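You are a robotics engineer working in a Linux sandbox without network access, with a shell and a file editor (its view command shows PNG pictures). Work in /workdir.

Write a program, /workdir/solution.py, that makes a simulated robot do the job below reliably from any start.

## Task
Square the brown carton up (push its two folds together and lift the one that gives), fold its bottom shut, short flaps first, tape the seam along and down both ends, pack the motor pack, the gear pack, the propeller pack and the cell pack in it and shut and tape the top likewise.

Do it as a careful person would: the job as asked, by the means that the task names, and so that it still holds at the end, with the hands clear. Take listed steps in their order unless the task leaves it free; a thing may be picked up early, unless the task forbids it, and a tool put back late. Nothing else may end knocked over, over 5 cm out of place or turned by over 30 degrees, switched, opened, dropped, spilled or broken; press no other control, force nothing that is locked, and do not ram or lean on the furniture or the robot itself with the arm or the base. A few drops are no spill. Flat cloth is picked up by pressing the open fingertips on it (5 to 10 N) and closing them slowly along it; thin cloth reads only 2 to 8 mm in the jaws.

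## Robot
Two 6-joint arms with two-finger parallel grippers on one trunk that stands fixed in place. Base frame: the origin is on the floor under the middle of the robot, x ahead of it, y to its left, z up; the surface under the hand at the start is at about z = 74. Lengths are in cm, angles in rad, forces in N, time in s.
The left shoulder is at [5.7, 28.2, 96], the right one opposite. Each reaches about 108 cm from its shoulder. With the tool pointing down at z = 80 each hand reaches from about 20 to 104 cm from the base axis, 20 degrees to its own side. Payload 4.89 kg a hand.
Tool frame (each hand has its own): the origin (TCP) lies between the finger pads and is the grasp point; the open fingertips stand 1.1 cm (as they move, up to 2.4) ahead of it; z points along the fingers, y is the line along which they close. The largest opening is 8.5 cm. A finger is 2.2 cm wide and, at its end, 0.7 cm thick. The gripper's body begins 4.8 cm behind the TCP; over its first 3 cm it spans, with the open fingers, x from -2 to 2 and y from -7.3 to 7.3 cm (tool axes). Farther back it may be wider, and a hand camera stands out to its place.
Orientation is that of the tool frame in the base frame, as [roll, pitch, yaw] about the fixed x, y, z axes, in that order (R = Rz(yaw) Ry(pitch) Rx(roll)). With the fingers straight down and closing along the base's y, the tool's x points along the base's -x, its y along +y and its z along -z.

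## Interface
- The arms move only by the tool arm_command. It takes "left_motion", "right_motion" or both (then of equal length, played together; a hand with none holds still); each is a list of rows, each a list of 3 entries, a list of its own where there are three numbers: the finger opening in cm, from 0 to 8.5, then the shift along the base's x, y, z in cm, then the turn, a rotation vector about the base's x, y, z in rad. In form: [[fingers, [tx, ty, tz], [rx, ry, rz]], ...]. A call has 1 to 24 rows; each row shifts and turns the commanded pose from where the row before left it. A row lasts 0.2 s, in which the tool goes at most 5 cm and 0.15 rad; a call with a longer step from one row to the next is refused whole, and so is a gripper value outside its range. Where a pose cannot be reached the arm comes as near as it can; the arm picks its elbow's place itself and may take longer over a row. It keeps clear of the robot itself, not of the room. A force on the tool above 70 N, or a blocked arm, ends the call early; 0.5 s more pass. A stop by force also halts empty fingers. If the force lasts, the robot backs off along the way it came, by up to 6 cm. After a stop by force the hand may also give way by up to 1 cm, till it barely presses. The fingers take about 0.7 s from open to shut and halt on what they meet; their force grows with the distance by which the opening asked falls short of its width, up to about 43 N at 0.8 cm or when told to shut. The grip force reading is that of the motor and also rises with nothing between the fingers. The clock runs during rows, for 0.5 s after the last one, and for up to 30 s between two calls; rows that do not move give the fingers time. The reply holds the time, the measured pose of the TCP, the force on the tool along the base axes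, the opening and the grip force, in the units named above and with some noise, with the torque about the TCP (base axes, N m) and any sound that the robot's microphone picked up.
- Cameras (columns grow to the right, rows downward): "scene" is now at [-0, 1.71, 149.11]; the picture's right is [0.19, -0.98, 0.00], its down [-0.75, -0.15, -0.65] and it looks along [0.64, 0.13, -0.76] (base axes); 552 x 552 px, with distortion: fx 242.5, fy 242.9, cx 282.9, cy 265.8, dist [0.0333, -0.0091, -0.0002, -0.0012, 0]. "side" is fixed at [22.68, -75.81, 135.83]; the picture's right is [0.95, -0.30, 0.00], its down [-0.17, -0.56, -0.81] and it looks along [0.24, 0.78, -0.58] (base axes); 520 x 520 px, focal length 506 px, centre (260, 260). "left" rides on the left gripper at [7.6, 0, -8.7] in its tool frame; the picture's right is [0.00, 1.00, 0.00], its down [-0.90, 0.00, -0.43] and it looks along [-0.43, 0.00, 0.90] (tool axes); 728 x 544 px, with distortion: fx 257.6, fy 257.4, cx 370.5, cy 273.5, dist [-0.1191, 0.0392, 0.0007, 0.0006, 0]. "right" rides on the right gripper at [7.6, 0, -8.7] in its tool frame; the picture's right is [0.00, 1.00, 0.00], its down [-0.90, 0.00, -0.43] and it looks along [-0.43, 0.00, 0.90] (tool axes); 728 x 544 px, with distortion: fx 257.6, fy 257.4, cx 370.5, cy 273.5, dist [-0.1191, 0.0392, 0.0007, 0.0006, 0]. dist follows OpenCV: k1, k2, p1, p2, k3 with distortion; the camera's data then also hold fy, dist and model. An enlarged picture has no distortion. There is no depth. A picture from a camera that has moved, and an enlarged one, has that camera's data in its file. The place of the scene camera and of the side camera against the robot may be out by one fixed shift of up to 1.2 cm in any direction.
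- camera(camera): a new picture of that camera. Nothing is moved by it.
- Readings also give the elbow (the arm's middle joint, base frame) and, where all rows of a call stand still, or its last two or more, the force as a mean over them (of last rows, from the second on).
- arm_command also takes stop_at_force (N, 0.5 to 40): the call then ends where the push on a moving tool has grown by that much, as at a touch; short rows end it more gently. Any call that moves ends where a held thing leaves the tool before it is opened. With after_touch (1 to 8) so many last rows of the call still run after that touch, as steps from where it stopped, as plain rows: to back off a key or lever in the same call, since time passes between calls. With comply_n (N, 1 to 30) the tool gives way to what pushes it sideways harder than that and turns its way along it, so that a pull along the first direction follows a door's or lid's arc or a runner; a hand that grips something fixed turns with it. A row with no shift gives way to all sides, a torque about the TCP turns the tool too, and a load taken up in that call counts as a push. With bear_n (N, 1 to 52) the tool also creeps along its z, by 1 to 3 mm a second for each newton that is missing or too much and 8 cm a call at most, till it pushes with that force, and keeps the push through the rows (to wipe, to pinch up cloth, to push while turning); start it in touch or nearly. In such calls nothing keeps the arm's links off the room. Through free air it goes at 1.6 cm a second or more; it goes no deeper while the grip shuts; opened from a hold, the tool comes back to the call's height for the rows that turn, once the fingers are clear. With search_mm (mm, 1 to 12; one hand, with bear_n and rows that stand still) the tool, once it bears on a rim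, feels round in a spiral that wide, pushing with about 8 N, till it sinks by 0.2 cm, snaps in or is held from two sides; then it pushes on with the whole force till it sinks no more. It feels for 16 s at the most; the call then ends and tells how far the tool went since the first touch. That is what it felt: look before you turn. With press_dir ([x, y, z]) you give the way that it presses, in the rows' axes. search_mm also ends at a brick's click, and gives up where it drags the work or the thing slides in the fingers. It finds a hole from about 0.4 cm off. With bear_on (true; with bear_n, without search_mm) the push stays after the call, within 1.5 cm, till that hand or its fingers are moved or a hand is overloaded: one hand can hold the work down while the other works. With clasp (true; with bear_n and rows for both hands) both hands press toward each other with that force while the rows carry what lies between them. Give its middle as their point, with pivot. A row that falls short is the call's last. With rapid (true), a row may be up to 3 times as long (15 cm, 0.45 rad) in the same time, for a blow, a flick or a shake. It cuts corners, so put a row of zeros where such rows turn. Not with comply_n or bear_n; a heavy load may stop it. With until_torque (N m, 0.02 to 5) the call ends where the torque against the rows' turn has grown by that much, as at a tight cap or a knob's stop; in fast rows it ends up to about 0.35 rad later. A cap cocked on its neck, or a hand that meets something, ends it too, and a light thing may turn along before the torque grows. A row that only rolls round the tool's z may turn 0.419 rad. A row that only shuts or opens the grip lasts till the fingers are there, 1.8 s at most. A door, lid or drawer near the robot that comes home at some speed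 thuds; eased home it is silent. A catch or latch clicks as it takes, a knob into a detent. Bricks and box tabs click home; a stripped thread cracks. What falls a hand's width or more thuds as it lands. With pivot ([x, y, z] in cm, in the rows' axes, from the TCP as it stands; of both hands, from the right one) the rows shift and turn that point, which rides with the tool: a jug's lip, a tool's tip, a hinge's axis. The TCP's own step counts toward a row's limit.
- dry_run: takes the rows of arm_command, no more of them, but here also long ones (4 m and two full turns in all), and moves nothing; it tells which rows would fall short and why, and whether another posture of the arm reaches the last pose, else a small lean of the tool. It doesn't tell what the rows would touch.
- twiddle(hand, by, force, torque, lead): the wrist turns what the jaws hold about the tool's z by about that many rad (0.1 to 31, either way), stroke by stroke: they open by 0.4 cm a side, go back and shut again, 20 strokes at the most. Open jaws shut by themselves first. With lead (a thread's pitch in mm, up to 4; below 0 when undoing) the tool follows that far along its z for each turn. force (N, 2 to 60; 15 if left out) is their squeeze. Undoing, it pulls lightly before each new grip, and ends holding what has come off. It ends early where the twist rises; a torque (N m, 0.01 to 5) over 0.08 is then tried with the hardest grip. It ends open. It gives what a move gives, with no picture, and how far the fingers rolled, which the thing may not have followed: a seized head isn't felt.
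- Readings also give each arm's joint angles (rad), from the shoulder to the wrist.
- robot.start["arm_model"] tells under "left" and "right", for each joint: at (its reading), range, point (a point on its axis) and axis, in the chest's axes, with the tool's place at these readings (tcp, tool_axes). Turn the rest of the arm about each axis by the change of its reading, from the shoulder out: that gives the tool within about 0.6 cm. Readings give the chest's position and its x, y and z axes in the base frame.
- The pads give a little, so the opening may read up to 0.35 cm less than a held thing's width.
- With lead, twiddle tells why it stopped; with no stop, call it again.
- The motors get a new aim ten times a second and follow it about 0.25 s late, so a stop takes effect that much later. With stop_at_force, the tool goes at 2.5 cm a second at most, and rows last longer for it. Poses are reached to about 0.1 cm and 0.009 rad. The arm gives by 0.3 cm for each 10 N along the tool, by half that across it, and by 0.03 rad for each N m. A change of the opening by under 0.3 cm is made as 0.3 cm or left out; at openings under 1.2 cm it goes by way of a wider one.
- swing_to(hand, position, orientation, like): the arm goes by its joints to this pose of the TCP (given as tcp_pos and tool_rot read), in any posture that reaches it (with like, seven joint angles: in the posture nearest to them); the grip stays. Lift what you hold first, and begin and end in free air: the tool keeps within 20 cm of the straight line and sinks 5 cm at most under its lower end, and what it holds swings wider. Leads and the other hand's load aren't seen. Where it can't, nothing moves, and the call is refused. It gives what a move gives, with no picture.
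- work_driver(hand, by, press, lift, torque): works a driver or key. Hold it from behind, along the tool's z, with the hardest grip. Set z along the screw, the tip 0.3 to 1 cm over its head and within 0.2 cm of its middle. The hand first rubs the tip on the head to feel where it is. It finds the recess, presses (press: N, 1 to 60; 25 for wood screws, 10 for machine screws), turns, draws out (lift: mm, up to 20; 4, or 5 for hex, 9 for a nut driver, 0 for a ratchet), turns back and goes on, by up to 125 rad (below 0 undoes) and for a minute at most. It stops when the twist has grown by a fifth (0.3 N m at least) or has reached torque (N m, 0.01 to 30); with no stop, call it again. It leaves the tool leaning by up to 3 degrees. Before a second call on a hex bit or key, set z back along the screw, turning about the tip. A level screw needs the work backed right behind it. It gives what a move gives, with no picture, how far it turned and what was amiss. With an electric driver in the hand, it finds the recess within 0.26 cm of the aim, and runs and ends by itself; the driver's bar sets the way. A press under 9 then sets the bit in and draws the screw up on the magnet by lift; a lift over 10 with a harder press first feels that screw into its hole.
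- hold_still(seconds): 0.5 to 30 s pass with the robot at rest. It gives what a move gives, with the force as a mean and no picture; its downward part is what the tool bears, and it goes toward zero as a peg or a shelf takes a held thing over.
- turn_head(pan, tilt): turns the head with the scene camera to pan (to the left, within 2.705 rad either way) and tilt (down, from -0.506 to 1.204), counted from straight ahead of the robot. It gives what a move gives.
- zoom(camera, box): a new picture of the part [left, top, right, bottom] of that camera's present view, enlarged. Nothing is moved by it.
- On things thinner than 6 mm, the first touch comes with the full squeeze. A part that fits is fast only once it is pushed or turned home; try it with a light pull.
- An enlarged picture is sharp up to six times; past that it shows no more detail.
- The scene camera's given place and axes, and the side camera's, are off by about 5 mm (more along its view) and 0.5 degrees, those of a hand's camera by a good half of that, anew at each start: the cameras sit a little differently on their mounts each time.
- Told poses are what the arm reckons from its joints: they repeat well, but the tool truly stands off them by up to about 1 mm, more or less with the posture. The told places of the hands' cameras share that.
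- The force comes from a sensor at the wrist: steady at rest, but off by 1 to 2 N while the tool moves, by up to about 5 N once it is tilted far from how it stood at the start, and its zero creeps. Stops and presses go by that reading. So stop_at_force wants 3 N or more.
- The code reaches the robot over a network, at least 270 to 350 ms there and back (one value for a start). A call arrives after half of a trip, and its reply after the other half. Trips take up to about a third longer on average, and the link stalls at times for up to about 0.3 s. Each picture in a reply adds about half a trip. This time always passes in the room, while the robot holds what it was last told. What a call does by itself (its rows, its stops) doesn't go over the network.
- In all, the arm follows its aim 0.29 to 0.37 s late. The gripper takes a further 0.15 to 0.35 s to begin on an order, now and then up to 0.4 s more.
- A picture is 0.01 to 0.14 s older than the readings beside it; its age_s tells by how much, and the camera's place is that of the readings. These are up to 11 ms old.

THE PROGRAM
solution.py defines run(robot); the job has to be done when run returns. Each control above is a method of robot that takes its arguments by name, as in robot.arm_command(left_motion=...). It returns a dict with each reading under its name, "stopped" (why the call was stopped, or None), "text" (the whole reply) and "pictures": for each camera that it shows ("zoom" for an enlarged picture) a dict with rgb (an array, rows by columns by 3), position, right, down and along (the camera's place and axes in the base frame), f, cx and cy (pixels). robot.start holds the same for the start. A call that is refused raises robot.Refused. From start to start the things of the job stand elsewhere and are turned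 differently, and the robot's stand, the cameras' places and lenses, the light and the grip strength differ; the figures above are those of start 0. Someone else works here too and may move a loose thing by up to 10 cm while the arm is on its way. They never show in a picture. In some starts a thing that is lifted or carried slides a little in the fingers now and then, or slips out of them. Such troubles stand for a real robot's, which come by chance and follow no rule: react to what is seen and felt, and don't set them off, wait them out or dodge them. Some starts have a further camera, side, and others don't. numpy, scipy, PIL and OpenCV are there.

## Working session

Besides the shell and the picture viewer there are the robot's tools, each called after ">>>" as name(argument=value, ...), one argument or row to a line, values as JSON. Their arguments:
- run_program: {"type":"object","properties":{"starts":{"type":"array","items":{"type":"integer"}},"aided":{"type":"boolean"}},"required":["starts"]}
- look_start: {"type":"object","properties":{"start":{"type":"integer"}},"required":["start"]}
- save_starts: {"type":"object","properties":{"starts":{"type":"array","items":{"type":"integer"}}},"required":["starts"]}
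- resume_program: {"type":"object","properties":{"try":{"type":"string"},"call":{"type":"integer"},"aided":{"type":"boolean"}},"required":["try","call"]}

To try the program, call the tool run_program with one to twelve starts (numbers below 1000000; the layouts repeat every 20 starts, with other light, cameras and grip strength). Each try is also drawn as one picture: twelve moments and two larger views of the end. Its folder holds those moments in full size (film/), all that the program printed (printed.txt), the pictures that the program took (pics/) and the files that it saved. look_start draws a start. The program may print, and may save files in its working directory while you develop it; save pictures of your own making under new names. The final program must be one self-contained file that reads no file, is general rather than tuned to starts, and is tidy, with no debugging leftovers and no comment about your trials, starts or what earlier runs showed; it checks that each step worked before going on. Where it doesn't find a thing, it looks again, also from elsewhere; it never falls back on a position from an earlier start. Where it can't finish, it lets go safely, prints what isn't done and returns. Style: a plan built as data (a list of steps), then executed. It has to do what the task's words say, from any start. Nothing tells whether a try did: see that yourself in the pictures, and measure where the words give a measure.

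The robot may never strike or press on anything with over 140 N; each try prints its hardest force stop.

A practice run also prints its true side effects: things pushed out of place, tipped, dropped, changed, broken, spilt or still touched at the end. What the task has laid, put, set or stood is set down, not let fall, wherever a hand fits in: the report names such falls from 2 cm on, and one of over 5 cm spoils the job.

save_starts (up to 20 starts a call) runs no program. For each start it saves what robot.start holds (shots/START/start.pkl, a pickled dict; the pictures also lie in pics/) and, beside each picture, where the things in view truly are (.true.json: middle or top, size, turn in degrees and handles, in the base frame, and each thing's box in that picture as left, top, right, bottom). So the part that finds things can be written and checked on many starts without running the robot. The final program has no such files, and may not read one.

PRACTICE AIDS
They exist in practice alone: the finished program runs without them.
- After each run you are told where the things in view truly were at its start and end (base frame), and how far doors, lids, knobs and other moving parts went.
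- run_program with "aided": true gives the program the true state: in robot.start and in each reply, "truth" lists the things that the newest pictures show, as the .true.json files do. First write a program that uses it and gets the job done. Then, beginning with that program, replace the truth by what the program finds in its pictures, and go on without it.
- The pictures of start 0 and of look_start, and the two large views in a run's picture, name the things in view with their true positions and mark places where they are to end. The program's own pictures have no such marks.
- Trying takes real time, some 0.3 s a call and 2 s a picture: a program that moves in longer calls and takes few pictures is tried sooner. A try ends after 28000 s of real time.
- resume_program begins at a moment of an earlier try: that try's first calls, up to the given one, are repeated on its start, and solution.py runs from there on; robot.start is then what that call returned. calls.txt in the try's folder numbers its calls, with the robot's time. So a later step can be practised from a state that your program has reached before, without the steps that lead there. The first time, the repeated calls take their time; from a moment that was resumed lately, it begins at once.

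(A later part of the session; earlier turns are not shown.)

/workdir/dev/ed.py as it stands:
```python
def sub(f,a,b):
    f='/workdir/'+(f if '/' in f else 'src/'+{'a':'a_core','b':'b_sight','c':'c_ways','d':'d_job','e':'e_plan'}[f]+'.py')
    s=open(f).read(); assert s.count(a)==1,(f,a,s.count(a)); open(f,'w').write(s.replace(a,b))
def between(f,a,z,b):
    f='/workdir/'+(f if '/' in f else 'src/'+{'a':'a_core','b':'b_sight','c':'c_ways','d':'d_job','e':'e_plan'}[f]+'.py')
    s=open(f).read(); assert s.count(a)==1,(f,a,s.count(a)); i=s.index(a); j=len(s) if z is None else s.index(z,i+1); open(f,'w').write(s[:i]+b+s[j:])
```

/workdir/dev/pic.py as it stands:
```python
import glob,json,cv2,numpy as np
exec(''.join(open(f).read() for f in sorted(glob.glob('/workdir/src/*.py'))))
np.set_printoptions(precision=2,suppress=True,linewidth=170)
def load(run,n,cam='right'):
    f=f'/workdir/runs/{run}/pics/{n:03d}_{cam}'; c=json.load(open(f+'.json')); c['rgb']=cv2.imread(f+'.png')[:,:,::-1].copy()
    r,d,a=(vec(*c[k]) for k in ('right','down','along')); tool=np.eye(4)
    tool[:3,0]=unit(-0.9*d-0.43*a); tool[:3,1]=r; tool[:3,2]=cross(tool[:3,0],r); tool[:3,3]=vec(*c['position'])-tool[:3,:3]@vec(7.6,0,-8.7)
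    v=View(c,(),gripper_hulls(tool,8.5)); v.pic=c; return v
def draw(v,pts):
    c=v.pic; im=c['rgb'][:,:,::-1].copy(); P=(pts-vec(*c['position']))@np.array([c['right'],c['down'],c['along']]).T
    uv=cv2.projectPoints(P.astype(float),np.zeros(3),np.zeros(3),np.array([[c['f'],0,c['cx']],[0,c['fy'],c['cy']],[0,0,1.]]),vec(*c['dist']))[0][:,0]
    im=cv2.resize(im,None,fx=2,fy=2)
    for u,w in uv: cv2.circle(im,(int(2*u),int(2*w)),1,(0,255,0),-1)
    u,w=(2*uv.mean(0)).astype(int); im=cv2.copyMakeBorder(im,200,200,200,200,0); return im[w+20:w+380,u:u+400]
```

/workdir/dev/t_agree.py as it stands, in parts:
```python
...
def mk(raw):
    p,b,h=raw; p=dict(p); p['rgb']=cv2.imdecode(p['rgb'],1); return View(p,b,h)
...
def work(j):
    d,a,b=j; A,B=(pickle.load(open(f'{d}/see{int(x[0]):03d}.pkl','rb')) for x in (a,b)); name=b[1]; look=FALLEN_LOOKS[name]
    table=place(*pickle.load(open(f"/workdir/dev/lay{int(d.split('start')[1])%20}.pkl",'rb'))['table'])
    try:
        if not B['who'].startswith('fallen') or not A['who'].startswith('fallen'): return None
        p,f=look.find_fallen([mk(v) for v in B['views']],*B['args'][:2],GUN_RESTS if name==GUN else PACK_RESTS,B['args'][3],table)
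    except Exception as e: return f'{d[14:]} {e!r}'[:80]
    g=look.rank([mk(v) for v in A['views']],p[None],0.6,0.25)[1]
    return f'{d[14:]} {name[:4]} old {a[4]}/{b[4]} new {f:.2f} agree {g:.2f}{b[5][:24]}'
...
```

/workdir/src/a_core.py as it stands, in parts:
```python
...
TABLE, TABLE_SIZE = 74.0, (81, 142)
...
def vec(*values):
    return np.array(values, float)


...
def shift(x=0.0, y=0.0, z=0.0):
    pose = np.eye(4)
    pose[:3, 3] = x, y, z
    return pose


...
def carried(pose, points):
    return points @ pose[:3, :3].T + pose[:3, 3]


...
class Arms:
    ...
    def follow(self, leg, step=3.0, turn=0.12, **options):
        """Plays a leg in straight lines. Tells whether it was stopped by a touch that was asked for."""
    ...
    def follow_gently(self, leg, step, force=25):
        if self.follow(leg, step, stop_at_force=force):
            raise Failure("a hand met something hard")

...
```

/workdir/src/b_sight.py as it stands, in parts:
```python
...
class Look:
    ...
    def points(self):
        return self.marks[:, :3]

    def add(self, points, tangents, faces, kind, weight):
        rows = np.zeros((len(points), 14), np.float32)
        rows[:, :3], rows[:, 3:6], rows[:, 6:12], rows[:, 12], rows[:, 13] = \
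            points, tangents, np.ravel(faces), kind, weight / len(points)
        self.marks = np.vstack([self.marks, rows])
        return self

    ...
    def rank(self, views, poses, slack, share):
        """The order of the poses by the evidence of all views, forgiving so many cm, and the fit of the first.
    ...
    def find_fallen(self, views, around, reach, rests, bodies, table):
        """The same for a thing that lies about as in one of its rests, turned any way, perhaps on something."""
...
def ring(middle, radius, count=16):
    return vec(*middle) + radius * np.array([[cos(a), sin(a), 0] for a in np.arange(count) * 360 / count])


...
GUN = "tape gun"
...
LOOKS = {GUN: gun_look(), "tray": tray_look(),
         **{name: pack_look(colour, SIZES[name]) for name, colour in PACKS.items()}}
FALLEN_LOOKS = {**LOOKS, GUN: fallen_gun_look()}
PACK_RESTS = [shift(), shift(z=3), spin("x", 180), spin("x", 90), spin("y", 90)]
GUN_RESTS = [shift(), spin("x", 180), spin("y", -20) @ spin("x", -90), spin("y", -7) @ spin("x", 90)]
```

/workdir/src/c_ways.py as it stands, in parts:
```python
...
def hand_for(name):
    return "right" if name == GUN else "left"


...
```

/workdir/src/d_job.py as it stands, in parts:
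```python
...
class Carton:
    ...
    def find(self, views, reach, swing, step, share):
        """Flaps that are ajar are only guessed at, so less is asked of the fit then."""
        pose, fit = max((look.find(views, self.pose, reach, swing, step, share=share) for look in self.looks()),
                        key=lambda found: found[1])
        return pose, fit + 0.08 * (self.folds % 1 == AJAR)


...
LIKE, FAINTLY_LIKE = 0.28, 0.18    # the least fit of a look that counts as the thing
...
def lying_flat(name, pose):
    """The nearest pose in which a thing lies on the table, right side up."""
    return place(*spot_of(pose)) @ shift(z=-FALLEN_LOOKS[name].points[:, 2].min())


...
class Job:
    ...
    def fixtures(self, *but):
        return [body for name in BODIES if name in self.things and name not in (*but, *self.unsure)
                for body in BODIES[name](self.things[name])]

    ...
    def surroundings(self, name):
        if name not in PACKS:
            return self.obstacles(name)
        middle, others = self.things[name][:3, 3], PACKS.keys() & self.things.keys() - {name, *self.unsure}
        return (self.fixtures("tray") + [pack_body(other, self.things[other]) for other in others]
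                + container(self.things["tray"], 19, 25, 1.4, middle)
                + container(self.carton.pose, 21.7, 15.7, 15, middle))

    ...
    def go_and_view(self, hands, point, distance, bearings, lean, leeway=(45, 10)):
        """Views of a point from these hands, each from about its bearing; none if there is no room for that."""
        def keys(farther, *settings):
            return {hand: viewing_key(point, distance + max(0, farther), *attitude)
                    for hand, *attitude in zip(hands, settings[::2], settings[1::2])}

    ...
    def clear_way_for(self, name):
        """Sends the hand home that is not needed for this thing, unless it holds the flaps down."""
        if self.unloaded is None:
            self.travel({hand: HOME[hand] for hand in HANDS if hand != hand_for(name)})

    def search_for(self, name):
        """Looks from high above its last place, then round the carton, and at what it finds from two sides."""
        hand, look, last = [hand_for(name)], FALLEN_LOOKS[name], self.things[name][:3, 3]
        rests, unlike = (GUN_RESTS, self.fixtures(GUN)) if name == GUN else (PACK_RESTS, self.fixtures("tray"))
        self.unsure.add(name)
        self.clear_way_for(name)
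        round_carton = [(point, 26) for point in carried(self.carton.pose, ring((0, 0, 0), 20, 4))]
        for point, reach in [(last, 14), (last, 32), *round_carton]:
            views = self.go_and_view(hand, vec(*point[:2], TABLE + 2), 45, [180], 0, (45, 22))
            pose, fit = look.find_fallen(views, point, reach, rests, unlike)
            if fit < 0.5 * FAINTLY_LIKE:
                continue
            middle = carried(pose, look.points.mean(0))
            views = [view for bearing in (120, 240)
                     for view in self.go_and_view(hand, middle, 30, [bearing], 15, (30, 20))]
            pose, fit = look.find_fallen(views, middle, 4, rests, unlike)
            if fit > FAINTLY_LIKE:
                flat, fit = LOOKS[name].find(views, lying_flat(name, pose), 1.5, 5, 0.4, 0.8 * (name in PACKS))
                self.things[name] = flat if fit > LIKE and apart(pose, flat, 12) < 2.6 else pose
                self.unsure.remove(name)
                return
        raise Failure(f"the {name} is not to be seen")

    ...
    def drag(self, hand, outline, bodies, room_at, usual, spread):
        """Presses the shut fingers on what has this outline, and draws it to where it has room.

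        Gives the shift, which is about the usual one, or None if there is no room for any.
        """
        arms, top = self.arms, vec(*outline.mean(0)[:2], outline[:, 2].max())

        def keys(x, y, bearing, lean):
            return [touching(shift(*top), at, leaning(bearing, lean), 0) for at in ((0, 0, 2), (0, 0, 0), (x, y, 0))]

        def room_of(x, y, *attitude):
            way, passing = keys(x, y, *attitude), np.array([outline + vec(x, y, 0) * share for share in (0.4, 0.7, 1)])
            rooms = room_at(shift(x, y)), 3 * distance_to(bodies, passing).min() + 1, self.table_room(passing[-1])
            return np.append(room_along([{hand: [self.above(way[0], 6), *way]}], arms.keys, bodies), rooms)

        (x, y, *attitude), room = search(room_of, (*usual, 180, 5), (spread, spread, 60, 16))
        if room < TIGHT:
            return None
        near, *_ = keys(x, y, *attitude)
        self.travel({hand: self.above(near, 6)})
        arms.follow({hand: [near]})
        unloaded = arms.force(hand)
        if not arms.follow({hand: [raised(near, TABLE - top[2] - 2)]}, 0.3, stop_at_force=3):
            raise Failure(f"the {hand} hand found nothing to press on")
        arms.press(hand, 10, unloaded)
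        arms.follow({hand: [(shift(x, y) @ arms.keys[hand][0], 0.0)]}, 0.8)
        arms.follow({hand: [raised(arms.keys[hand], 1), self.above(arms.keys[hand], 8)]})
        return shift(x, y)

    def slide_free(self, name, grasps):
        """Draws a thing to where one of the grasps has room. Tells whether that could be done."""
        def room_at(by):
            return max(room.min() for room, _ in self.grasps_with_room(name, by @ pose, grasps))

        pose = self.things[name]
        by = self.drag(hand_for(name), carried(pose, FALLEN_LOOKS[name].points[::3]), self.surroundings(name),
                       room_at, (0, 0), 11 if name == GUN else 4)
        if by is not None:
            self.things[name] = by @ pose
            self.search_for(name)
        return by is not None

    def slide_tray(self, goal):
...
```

```bash
cd /workdir && sed -i "s/^with Pool(4) as P.*/print(len(jobs))\nfor j in jobs: print(work(j),flush=True)/" dev/t_agree.py && timeout 560 python3 dev/t_agree.py 2>&1 | cut -c1-110
```

```text
153
069_start27 tape old 0.50/0.33 new 0.33 agree 0.43 err [-0.2 -0.0 0.0] 1 t
070_start20 tape old 0.49/0.38 new 0.38 agree 0.42
070_start20 tape old 0.28/0.25 new 0.25 agree 0.33
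070_start20 tape old 0.31/0.31 new 0.31 agree 0.30 err [-0.1 -0.0 0.0] 1 t
070_start20 gear old 0.28/0.29 new 0.29 agree 0.18 err [0.0 -0.0 -0.4] -1 
070_start20 cell old 0.32/0.28 new 0.28 agree 0.23 err [0.2 0.1 -0.3] -0 t
070_start20 tape old 0.35/0.36 new 0.36 agree 0.32 err [0.0 0.1 0.0] 1 til
070_start21 tape old 0.32/0.23 new 0.39 agree 0.51 err [-0.1 -0.1 0.7] 3 t
070_start21 tape old 0.39/0.38 new 0.38 agree 0.44 err [0.0 0.1 0.1] -0 ti
070_start21 tape old 0.44/0.37 new 0.37 agree 0.56 err [0.1 -0.1 0.3] -1 t
070_start21 tape old 0.44/0.35 new 0.35 agree 0.53 err [0.1 -0.1 0.1] -1 t
070_start21 gear old 0.49/0.45 new 0.45 agree 0.31 err [-0.1 0.0 0.1] 1 ti
070_start21 prop old 0.26/0.41 new 0.41 agree 0.16 err [-0.1 0.1 0.1] -0 t
070_start21 tape old 0.42/0.35 new 0.35 agree 0.54 err [0.2 -0.1 0.1] -1 t
070_start21 tape old 0.45/0.35 new 0.35 agree 0.49 err [0.1 -0.1 0.2] -1 t
070_start21 tape old 0.42/0.35 new 0.35 agree 0.49 err [0.1 -0.1 0.2] -1 t
070_start21 tape old 0.40/0.36 new 0.35 agree 0.53 err [0.2 -0.0 0.3] -1 t
070_start21 tape old 0.24/0.27 new 0.27 agree 0.26 err [0.0 -0.1 0.0] 2 ti
070_start21 tape old 0.27/0.42 new 0.42 agree 0.20
070_start23 tape old 0.42/0.30 new 0.30 agree 0.39 err [0.2 -0.2 0.0] -1 t
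070_start23 moto old 0.59/0.53 new 0.53 agree 0.48 err [-0.0 0.2 -0.3] 0 t
070_start23 moto old 0.58/0.53 new 0.53 agree 0.46 err [0.2 0.0 -0.3] -1 t
070_start23 prop old 0.25/0.32 new 0.32 agree 0.11 err [0.1 -0.1 0.0] 1 ti
070_start23 prop old 0.34/0.33 new 0.33 agree 0.21 err [0.1 -0.0 0.0] -0 t
070_start23 tape old 0.32/0.23 new 0.41 agree 0.39 err [1.3 -1.6 3.5] -1 t
070_start24 tape old 0.39/0.36 new 0.36 agree 0.46
070_start24 tape old 0.42/0.36 new 0.35 agree 0.52
070_start24 tape old 0.29/0.26 new 0.26 agree 0.27
070_start24 moto old 0.21/0.31 new 0.31 agree 0.13 err [0.1 0.1 0.0] -0 ti
070_start24 prop old 0.55/0.50 new 0.50 agree 0.32 err [-0.1 -0.0 -0.1] 0 
070_start24 tape old 0.35/0.38 new 0.38 agree 0.23
070_start24 tape old 0.38/0.38 new 0.38 agree 0.31
070_start24 tape old 0.41/0.30 new 0.30 agree 0.42
070_start24 tape old 0.43/0.29 new 0.29 agree 0.43
071_start21 tape old 0.42/0.34 new 0.35 agree 0.56 err [0.2 -0.0 0.1] -1 t
074_start50 tape old 0.40/0.36 new 0.36 agree 0.34 err [-0.1 -0.3 0.1] -0 
074_start50 tape old 0.40/0.31 new 0.31 agree 0.40 err [-0.0 -0.3 0.1] -1 
074_start50 gear old 0.33/0.42 new 0.42 agree 0.25 err [0.1 0.1 0.0] -0 ti
074_start50 gear old 0.29/0.35 new 0.35 agree 0.19 err [0.0 0.0 0.0] 0 til
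074_start50 cell old 0.34/0.32 new 0.32 agree 0.29 err [0.0 0.0 0.0] -0 ti
074_start50 tape old 0.39/0.48 new 0.48 agree 0.29 err [0.1 -0.2 0.3] -0 t
074_start66 tape old 0.37/0.34 new 0.34 agree 0.37 err [0.0 0.0 0.0] 1 til
074_start66 moto old 0.52/0.42 new 0.42 agree 0.27 err [0.2 -0.3 -0.7] 1 t
074_start66 gear old 0.39/0.43 new 0.43 agree 0.21 err [0.1 -0.4 -0.6] -0 
074_start66 prop old 0.26/0.35 new 0.35 agree 0.18 err [0.2 -0.3 -0.4] -1 
074_start68 tape old 0.31/0.31 new 0.31 agree 0.19
074_start68 tape old 0.38/0.29 new 0.29 agree 0.36
074_start68 tape old 0.38/0.32 new 0.32 agree 0.15 err [0.0 -0.1 0.3] -2 t
074_start68 tape old 0.40/0.36 new 0.36 agree 0.41
074_start68 tape old 0.42/0.37 new 0.37 agree 0.26
074_start68 tape old 0.47/0.38 new 0.38 agree 0.44
074_start68 tape old 0.49/0.35 new 0.35 agree 0.49
074_start68 moto old 0.53/0.49 new 0.49 agree 0.32 err [-0.2 -0.0 -0.4] 0 
074_start68 cell old 0.44/0.38 new 0.38 agree 0.28 err [-0.2 -0.1 -0.1] 0 
074_start85 tape old 0.36/0.37 new 0.37 agree 0.26
074_start85 tape old 0.37/0.30 new 0.30 agree 0.30
074_start85 moto old 0.56/0.52 new 0.52 agree 0.35 err [0.1 0.1 -0.6] -0 t
074_start85 gear old 0.51/0.45 new 0.45 agree 0.25 err [0.1 -0.1 -0.6] -1 
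074_start85 prop old 0.50/0.42 new 0.42 agree 0.35 err [0.0 -0.0 -0.4] -0 
074_start85 tape old 0.15/0.30 new 0.29 agree 0.25 err [-0.2 0.1 0.0] 0 ti
074_start85 tape old 0.51/0.31 new 0.31 agree 0.31 err [-0.1 0.1 0.3] -2 t
077_start100 tape old 0.22/0.34 new 0.33 agree 0.12 err [0.0 -0.1 0.3] -1 t
077_start100 tape old 0.36/0.30 new 0.30 agree 0.32 err [-0.1 -0.2 0.3] -2 
077_start100 tape old 0.23/0.29 new 0.28 agree 0.25 err [-0.2 -0.2 0.2] -2 
077_start100 tape old 0.28/0.25 new 0.25 agree 0.30 err [0.2 -0.1 0.3] -3 t
077_start100 tape old 0.39/0.31 new 0.31 agree 0.39 err [-0.0 0.0 0.1] -0 t
077_start106 tape old 0.41/0.38 new 0.24 agree 0.34
077_start106 tape old 0.41/0.37 new 0.37 agree 0.43 err [-0.1 -0.0 0.0] -1 
077_start106 tape old 0.40/0.26 new 0.37 agree 0.40 err [-0.3 -0.9 0.5] -0 
077_start106 tape old 0.33/0.27 new 0.27 agree 0.23 err [-0.5 -0.3 0.4] 0 t
077_start106 tape old 0.23/0.23 new 0.23 agree 0.30 err [-0.2 -0.1 0.0] 1 t
077_start106 gear old 0.41/0.52 new 0.52 agree 0.19 err [-0.2 -0.2 -0.3] -0
077_start106 gear old 0.43/0.53 new 0.53 agree 0.21 err [-0.1 -0.2 -0.0] 1 
077_start106 gear old 0.42/0.52 new 0.52 agree 0.23 err [-0.0 -0.2 -0.1] -0
077_start106 gear old 0.46/0.53 new 0.53 agree 0.24 err [-0.1 -0.2 -0.2] 1 
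077_start106 gear old 0.44/0.52 new 0.52 agree 0.22 err [-0.0 -0.1 0.2] 0 t
077_start106 cell old 0.49/0.47 new 0.47 agree 0.36 err [-0.1 -0.1 0.1] -1 
077_start106 cell old 0.48/0.46 new 0.46 agree 0.35 err [-0.2 -0.1 0.1] -1 
077_start106 cell old 0.48/0.46 new 0.46 agree 0.36 err [-0.2 -0.0 0.1] -1 
077_start106 cell old 0.49/0.47 new 0.47 agree 0.36 err [-0.2 -0.1 0.1] -1 
077_start107 prop old 0.40/0.38 new 0.38 agree 0.25 err [-0.0 -0.1 -0.4] -1
077_start112 tape old 0.17/-0.05 new -0.01 agree -0.08
077_start112 tape old 0.11/0.04 new 0.08 agree -0.05
077_start112 tape old 0.25/-0.05 new -0.05 agree 0.06
077_start112 tape old 0.20/-0.03 new -0.02 agree -0.06
077_start112 tape old 0.26/0.08 new 0.03 agree -0.12
077_start112 tape old 0.16/-0.04 new -0.02 agree -0.05
077_start112 tape old 0.13/0.03 new 0.05 agree -0.08
077_start112 tape old 0.09/-0.12 new -0.12 agree -0.10
077_start112 tape old 0.21/-0.02 new -0.01 agree -0.06
077_start112 tape old 0.20/-0.01 new 0.04 agree -0.13
077_start112 tape old 0.16/-0.06 new -0.01 agree -0.07
077_start112 tape old 0.14/0.03 new 0.04 agree -0.04
```

```bash
cd /workdir && python3 - <<'E'
exec(open('dev/ed.py').read())
between('d','''    def search_for(self, name):''','''                flat, fit = LOOKS[name].find(views, lying_flat(name, pose)''','''    def search_for(self, name):
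        """Looks from high above its last and first places, then round the carton, and at a find from two sides."""
        hand, look, last = [hand_for(name)], FALLEN_LOOKS[name], self.things[name]
        rests, unlike = (GUN_RESTS, self.fixtures(GUN)) if name == GUN else (PACK_RESTS, self.fixtures("tray"))
        self.unsure.add(name)
        self.clear_way_for(name)
        places = [(last[:3, 3], 14), (last[:3, 3], 32), (self.homes.get(name, last)[:3, 3], 26)]
        for point, reach in places + [(point, 26) for point in carried(self.carton.pose, ring((0, 0, 0), 20, 4))]:
            overview = self.go_and_view(hand, vec(*point[:2], TABLE + 2), 45, [180], 0, (45, 22))
            pose, fit = look.find_fallen(overview, point, reach, rests, unlike, self.things["table"])
            if fit < 0.5 * FAINTLY_LIKE:
                continue
            middle, as_seen = carried(pose, look.points.mean(0)), shift(*-pose[:3, 3]) @ pose
            views = [view for bearing in (120, 240)
                     for view in self.go_and_view(hand, middle, 30, [bearing], 15, (30, 20))]
            pose, fit = look.find_fallen(views, middle, 4, [*rests, as_seen], unlike, self.things["table"])
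            if fit > FAINTLY_LIKE and look.rank(overview, pose[None], 0.6, 0.25)[1] > 0.4 * FAINTLY_LIKE:
''')
sub('d','''        arms.follow({hand: [(shift(x, y) @ arms.keys[hand][0], 0.0)]}, 0.8)
''','''        arms.follow_gently({hand: [(shift(x, y) @ arms.keys[hand][0], 0.0)]}, 0.5)
''')
sub('d','''        pose = self.things[name]
        by = self.drag(hand_for(name), carried(pose, FALLEN_LOOKS[name].points[::3]), self.surroundings(name),
                       room_at, (0, 0), 11 if name == GUN else 4)
        if by is not None:
''','''        pose = self.things[name]
        self.unsure.add(name)
        by = self.drag(hand_for(name), carried(pose, FALLEN_LOOKS[name].points[::3]), self.surroundings(name),
                       room_at, (0, 0), 11 if name == GUN else 4)
        if by is None:
            self.unsure.remove(name)
        else:
''')
E
sed -n "$(grep -n 'def search_for' src/d_job.py | cut -d: -f1),+27p" src/d_job.py | tail -12; awk 'length>120' src/*.py | wc -l
python3 - <<'E'
s=open('/workdir/dev/t_agree.py').read()
s=s.replace("        p,f=look.find_fallen(","        q,_=look.find_fallen([mk(v) for v in A['views']],*A['args'][:2],GUN_RESTS if name==GUN else PACK_RESTS,A['args'][3],table)\n        p,f=look.find_fallen(").replace("GUN_RESTS if name==GUN else PACK_RESTS,B['args'][3]","[*(GUN_RESTS if name==GUN else PACK_RESTS),shift(*-q[:3,3])@q],B['args'][3]")
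s=s.replace("for j in jobs:","for j in [j for j in jobs if j[2][1]==GUN and ('077_start106' in j[0] or j[2][4] in ('0.23','0.19'))]:")
open('/workdir/dev/t_agree2.py','w').write(s)
E
timeout 500 python3 dev/t_agree2.py | cut -c1-80
```

```text
            if fit > FAINTLY_LIKE and look.rank(overview, pose[None], 0.6, 0.25)[1] > 0.4 * FAINTLY_LIKE:
                flat, fit = LOOKS[name].find(views, lying_flat(name, pose), 1.5, 5, 0.4, 0.8 * (name in PACKS))
                self.things[name] = flat if fit > LIKE and apart(pose, flat, 12) < 2.6 else pose
                self.unsure.remove(name)
                return
        raise Failure(f"the {name} is not to be seen")

    def see_thing(self, name):
        """Looks from where the hand is, and searches unless that shows the expected. Tells how far it has moved."""
        known = self.things[name]
        from_above = name == GUN and lies_flat(name, known)
        look, like = (LOOKS[name], LIKE) if from_above else (FALLEN_LOOKS[name], FAINTLY_LIKE)
0
153
070_start21 tape old 0.32/0.23 new 0.39 agree 0.51 err [-0.1 -0.1 0.7] 3 t
070_start23 tape old 0.32/0.23 new 0.41 agree 0.38 err [1.3 -1.6 3.5] -1 t
077_start106 tape old 0.41/0.38 new 0.25 agree 0.34
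077_start106 tape old 0.41/0.37 new 0.25 agree 0.32 err [-0.1 -0.0 0.0] -1 
077_start106 tape old 0.40/0.26 new 0.37 agree 0.40 err [-0.3 -0.9 0.5] -0 
077_start106 tape old 0.33/0.27 new 0.27 agree 0.23 err [-0.5 -0.3 0.4] 0 t
077_start106 tape old 0.23/0.23 new 0.23 agree 0.30 err [-0.2 -0.1 0.0] 1 t
085_start136 tape old 0.26/0.19 new 0.19 agree 0.24
```

```bash
cd /workdir && md5sum solution.py backup/solution_087.py && diff -ru backup/src_086 src | head -300
```

```text
0571a202d973a949ad1a8323c38100e5  solution.py
0571a202d973a949ad1a8323c38100e5  backup/solution_087.py
diff -ru backup/src_086/b_sight.py src/b_sight.py
--- backup/src_086/b_sight.py	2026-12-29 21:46:44.436491830 +0000
+++ src/b_sight.py	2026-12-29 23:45:17.176562971 +0000
@@ -206,7 +206,13 @@
             spots = spots[order[:keep], None] + lattice(*2 * np.sign(counts)) * cell
             spots = np.unique(spots.reshape(-1, 4).round(4), axis=0)
 
-    def find_fallen(self, views, around, reach, rests, bodies):
+    def lowest(self, poses, table):
+        """For each pose, how high it lies over the table. What stands out over the edge may hang down."""
+        local = np.float32(np.linalg.inv(table) @ poses)
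+        x, y, z = (local[:, :3, :3] @ self.points.T + local[:, :3, 3:]).transpose(1, 0, 2)
+        return np.where((abs(x) < TABLE_SIZE[0] / 2 - 2) & (abs(y) < TABLE_SIZE[1] / 2 - 2), z, math.inf).min(1)
+
+    def find_fallen(self, views, around, reach, rests, bodies, table):
         """The same for a thing that lies about as in one of its rests, turned any way, perhaps on something."""
         rng, middle = np.random.default_rng(0), self.points.mean(0)
         radius = np.linalg.norm(self.points - middle, axis=1).mean()
@@ -223,7 +229,7 @@
             turns = Rotation.from_rotvec(rng.normal(0, 0.7 * spread / radius, centres.shape))
             poses[:, :3, :3] = turns.as_matrix() @ poses[:, :3, :3]
             poses[:, :3, 3] += centres - turns.apply(centres) + rng.normal(0, 0.6 * spread, centres.shape)
-            lowest = (poses[:, 2, :3] @ self.points.T).min(1) + poses[:, 2, 3] - TABLE
+            lowest = self.lowest(poses, table)
             poses[:, 2, 3] -= np.where(lowest < spread + 0.2, lowest, 0)
             poses = np.concatenate([best, poses])
         return best[0], fit
diff -ru backup/src_086/d_job.py src/d_job.py
--- backup/src_086/d_job.py	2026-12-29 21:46:44.436342670 +0000
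+++ src/d_job.py	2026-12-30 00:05:33.132831888 +0000
@@ -307,22 +307,22 @@
             self.travel({hand: HOME[hand] for hand in HANDS if hand != hand_for(name)})
 
     def search_for(self, name):
-        """Looks from high above its last place, then round the carton, and at what it finds from two sides."""
-        hand, look, last = [hand_for(name)], FALLEN_LOOKS[name], self.things[name][:3, 3]
+        """Looks from high above its last and first places, then round the carton, and at a find from two sides."""
+        hand, look, last = [hand_for(name)], FALLEN_LOOKS[name], self.things[name]
         rests, unlike = (GUN_RESTS, self.fixtures(GUN)) if name == GUN else (PACK_RESTS, self.fixtures("tray"))
         self.unsure.add(name)
         self.clear_way_for(name)
-        round_carton = [(point, 26) for point in carried(self.carton.pose, ring((0, 0, 0), 20, 4))]
-        for point, reach in [(last, 14), (last, 32), *round_carton]:
-            views = self.go_and_view(hand, vec(*point[:2], TABLE + 2), 45, [180], 0, (45, 22))
-            pose, fit = look.find_fallen(views, point, reach, rests, unlike)
+        places = [(last[:3, 3], 14), (last[:3, 3], 32), (self.homes.get(name, last)[:3, 3], 26)]
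+        for point, reach in places + [(point, 26) for point in carried(self.carton.pose, ring((0, 0, 0), 20, 4))]:
+            overview = self.go_and_view(hand, vec(*point[:2], TABLE + 2), 45, [180], 0, (45, 22))
+            pose, fit = look.find_fallen(overview, point, reach, rests, unlike, self.things["table"])
             if fit < 0.5 * FAINTLY_LIKE:
                 continue
-            middle = carried(pose, look.points.mean(0))
+            middle, as_seen = carried(pose, look.points.mean(0)), shift(*-pose[:3, 3]) @ pose
             views = [view for bearing in (120, 240)
                      for view in self.go_and_view(hand, middle, 30, [bearing], 15, (30, 20))]
-            pose, fit = look.find_fallen(views, middle, 4, rests, unlike)
-            if fit > FAINTLY_LIKE:
+            pose, fit = look.find_fallen(views, middle, 4, [*rests, as_seen], unlike, self.things["table"])
+            if fit > FAINTLY_LIKE and look.rank(overview, pose[None], 0.6, 0.25)[1] > 0.4 * FAINTLY_LIKE:
                 flat, fit = LOOKS[name].find(views, lying_flat(name, pose), 1.5, 5, 0.4, 0.8 * (name in PACKS))
                 self.things[name] = flat if fit > LIKE and apart(pose, flat, 12) < 2.6 else pose
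                 self.unsure.remove(name)
@@ -445,7 +445,7 @@
         if not arms.follow({hand: [raised(near, TABLE - top[2] - 2)]}, 0.3, stop_at_force=3):
             raise Failure(f"the {hand} hand found nothing to press on")
         arms.press(hand, 10, unloaded)
-        arms.follow({hand: [(shift(x, y) @ arms.keys[hand][0], 0.0)]}, 0.8)
+        arms.follow_gently({hand: [(shift(x, y) @ arms.keys[hand][0], 0.0)]}, 0.5)
         arms.follow({hand: [raised(arms.keys[hand], 1), self.above(arms.keys[hand], 8)]})
         return shift(x, y)
 
@@ -455,9 +455,12 @@
             return max(room.min() for room, _ in self.grasps_with_room(name, by @ pose, grasps))
 
         pose = self.things[name]
+        self.unsure.add(name)
         by = self.drag(hand_for(name), carried(pose, FALLEN_LOOKS[name].points[::3]), self.surroundings(name),
                        room_at, (0, 0), 11 if name == GUN else 4)
-        if by is not None:
+        if by is None:
+            self.unsure.remove(name)
+        else:
             self.things[name] = by @ pose
             self.search_for(name)
         return by is not None
```

```bash
cd /workdir && python3 dev/sheet.py 090 && ls dev && cat dev/build.py
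```

```text
090_start252 [('164', '167'), ('432', '434')]
090_start253 [('223', '225'), ('308', '311'), ('528', '530')]
090_start254 [('168', '171'), ('404', '406')]
090_start255 [('173', '177'), ('215', '217'), ('416', '418')]
090_start256 [('174', '178'), ('411', '413')]
090_start257 [('172', '174'), ('409', '411')]
090_start258 [('158', '161'), ('385', '387')]
090_start259 [('194', '196'), ('423', '425')]
090_start362 [('230', '233'), ('488', '491')]
090_start367 [('160', '163')]
090_start371 [('174', '177'), ('426', '428')]
090_start376 [('087', '089'), ('163', '166'), ('398', '400')]
build.py
cam.py
ct.py
dryS.pkl
e1.py
e10.py
e11.py
e12.py
e13.py
e14.py
e15.py
e16.py
e17.py
e18.py
e19.py
e2.py
e20.py
e21.py
e22.py
e23.py
e24.py
e25.py
e26.py
e27.py
e28.py
e29.py
e3.py
e4.py
e5.py
e6.py
e7.py
e8.py
e9.py
ed.py
edge0.pkl
edge1.pkl
edge10.pkl
edge11.pkl
edge12.pkl
edge13.pkl
edge14.pkl
edge15.pkl
edge16.pkl
edge17.pkl
edge18.pkl
edge19.pkl
edge2.pkl
edge3.pkl
edge4.pkl
edge5.pkl
edge6.pkl
edge8.pkl
edge9.pkl
f0.py
f1.py
f2.py
f3.py
f4.py
f5.py
f6.py
g1.py
g2.py
g3.py
g4.py
g5.py
g6.py
g7.py
g8.py
h1.py
h2.py
h3.py
i1.py
i2.py
i3.py
i4.py
i5.py
ik.py
j1.py
k1.py
k2.py
k3.py
k4.py
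k5.py
k6.py
k7.py
kin.py
l1.py
l2.py
last.sh
lay0.pkl
lay1.pkl
lay10.pkl
lay11.pkl
lay12.pkl
lay13.pkl
lay14.pkl
lay15.pkl
lay16.pkl
lay17.pkl
lay18.pkl
lay19.pkl
lay2.pkl
lay3.pkl
lay4.pkl
lay5.pkl
lay6.pkl
lay7.pkl
lay8.pkl
lay9.pkl
lib0.py
mcgun.py
model.py
mont.py
o1.py
o2.py
off.py
pic.py
refold.py
sheet.py
slip.py
sum.py
t1.py
t2.py
t3.py
t367.py
t4.py
t5.py
t6.py
t_agree.py
t_agree2.py
tab.py
tail.py
topdown.py
v1.py
v2.py
v3.py
v4.py
v5.py
vis.py
wrap.py
x1.py
x2.py
x20.py
x21.py
x22.py
x3.py
x4.py
x5.py
x6.py
x7.py
x8.py
x9.py
"""build.py final | dev [run=DIR] [first=N] [last=N] [v=N] [snaps=1,2] [extra=file]"""
import sys,glob
src=''.join(open(f).read() for f in sorted(glob.glob('/workdir/src/*.py')))
if sys.argv[1]=='dev':
    o=dict(a.split('=') for a in sys.argv[2:]); first=int(o.get('first',0)); call,state=0,''
    if first:
        f=glob.glob(f"/workdir/runs/{o['run']}*/**/state{o.get('state',first)}.txt",recursive=True)[0]; call,state=open(f).read().split(); print('resume',f.split('/')[3],call)
    call=o.get('call',call)
    import pickle
    table=pickle.load(open(f"/workdir/dev/lay{int(f.split('/')[3].split('start')[1])%20}.pkl",'rb'))['table'] if first else None
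    sn=o.get('snaps','')
    src+=open('/workdir/dev/tail.py').read()+f"\nTABLE_SPOT={table and tuple(map(float,table))}\nLOST={o.get('lost','').replace('_',' ')!r}\nQUIET={o.get('quiet',1)}\nCHEAT={o.get('cheat',0)}\nFIRST,LAST,CALL,VERBOSE,SNAPS,STATE={first},{o.get('last',99)},{call},{o.get('v',1)},{'range(2,99)' if sn=='all' else '['+sn+']'},{state!r}\n"
    if 'extra' in o: src+=open('/workdir/dev/'+o['extra']).read()
open('/workdir/solution.py','w').write(src); compile(src,'solution.py','exec')
```

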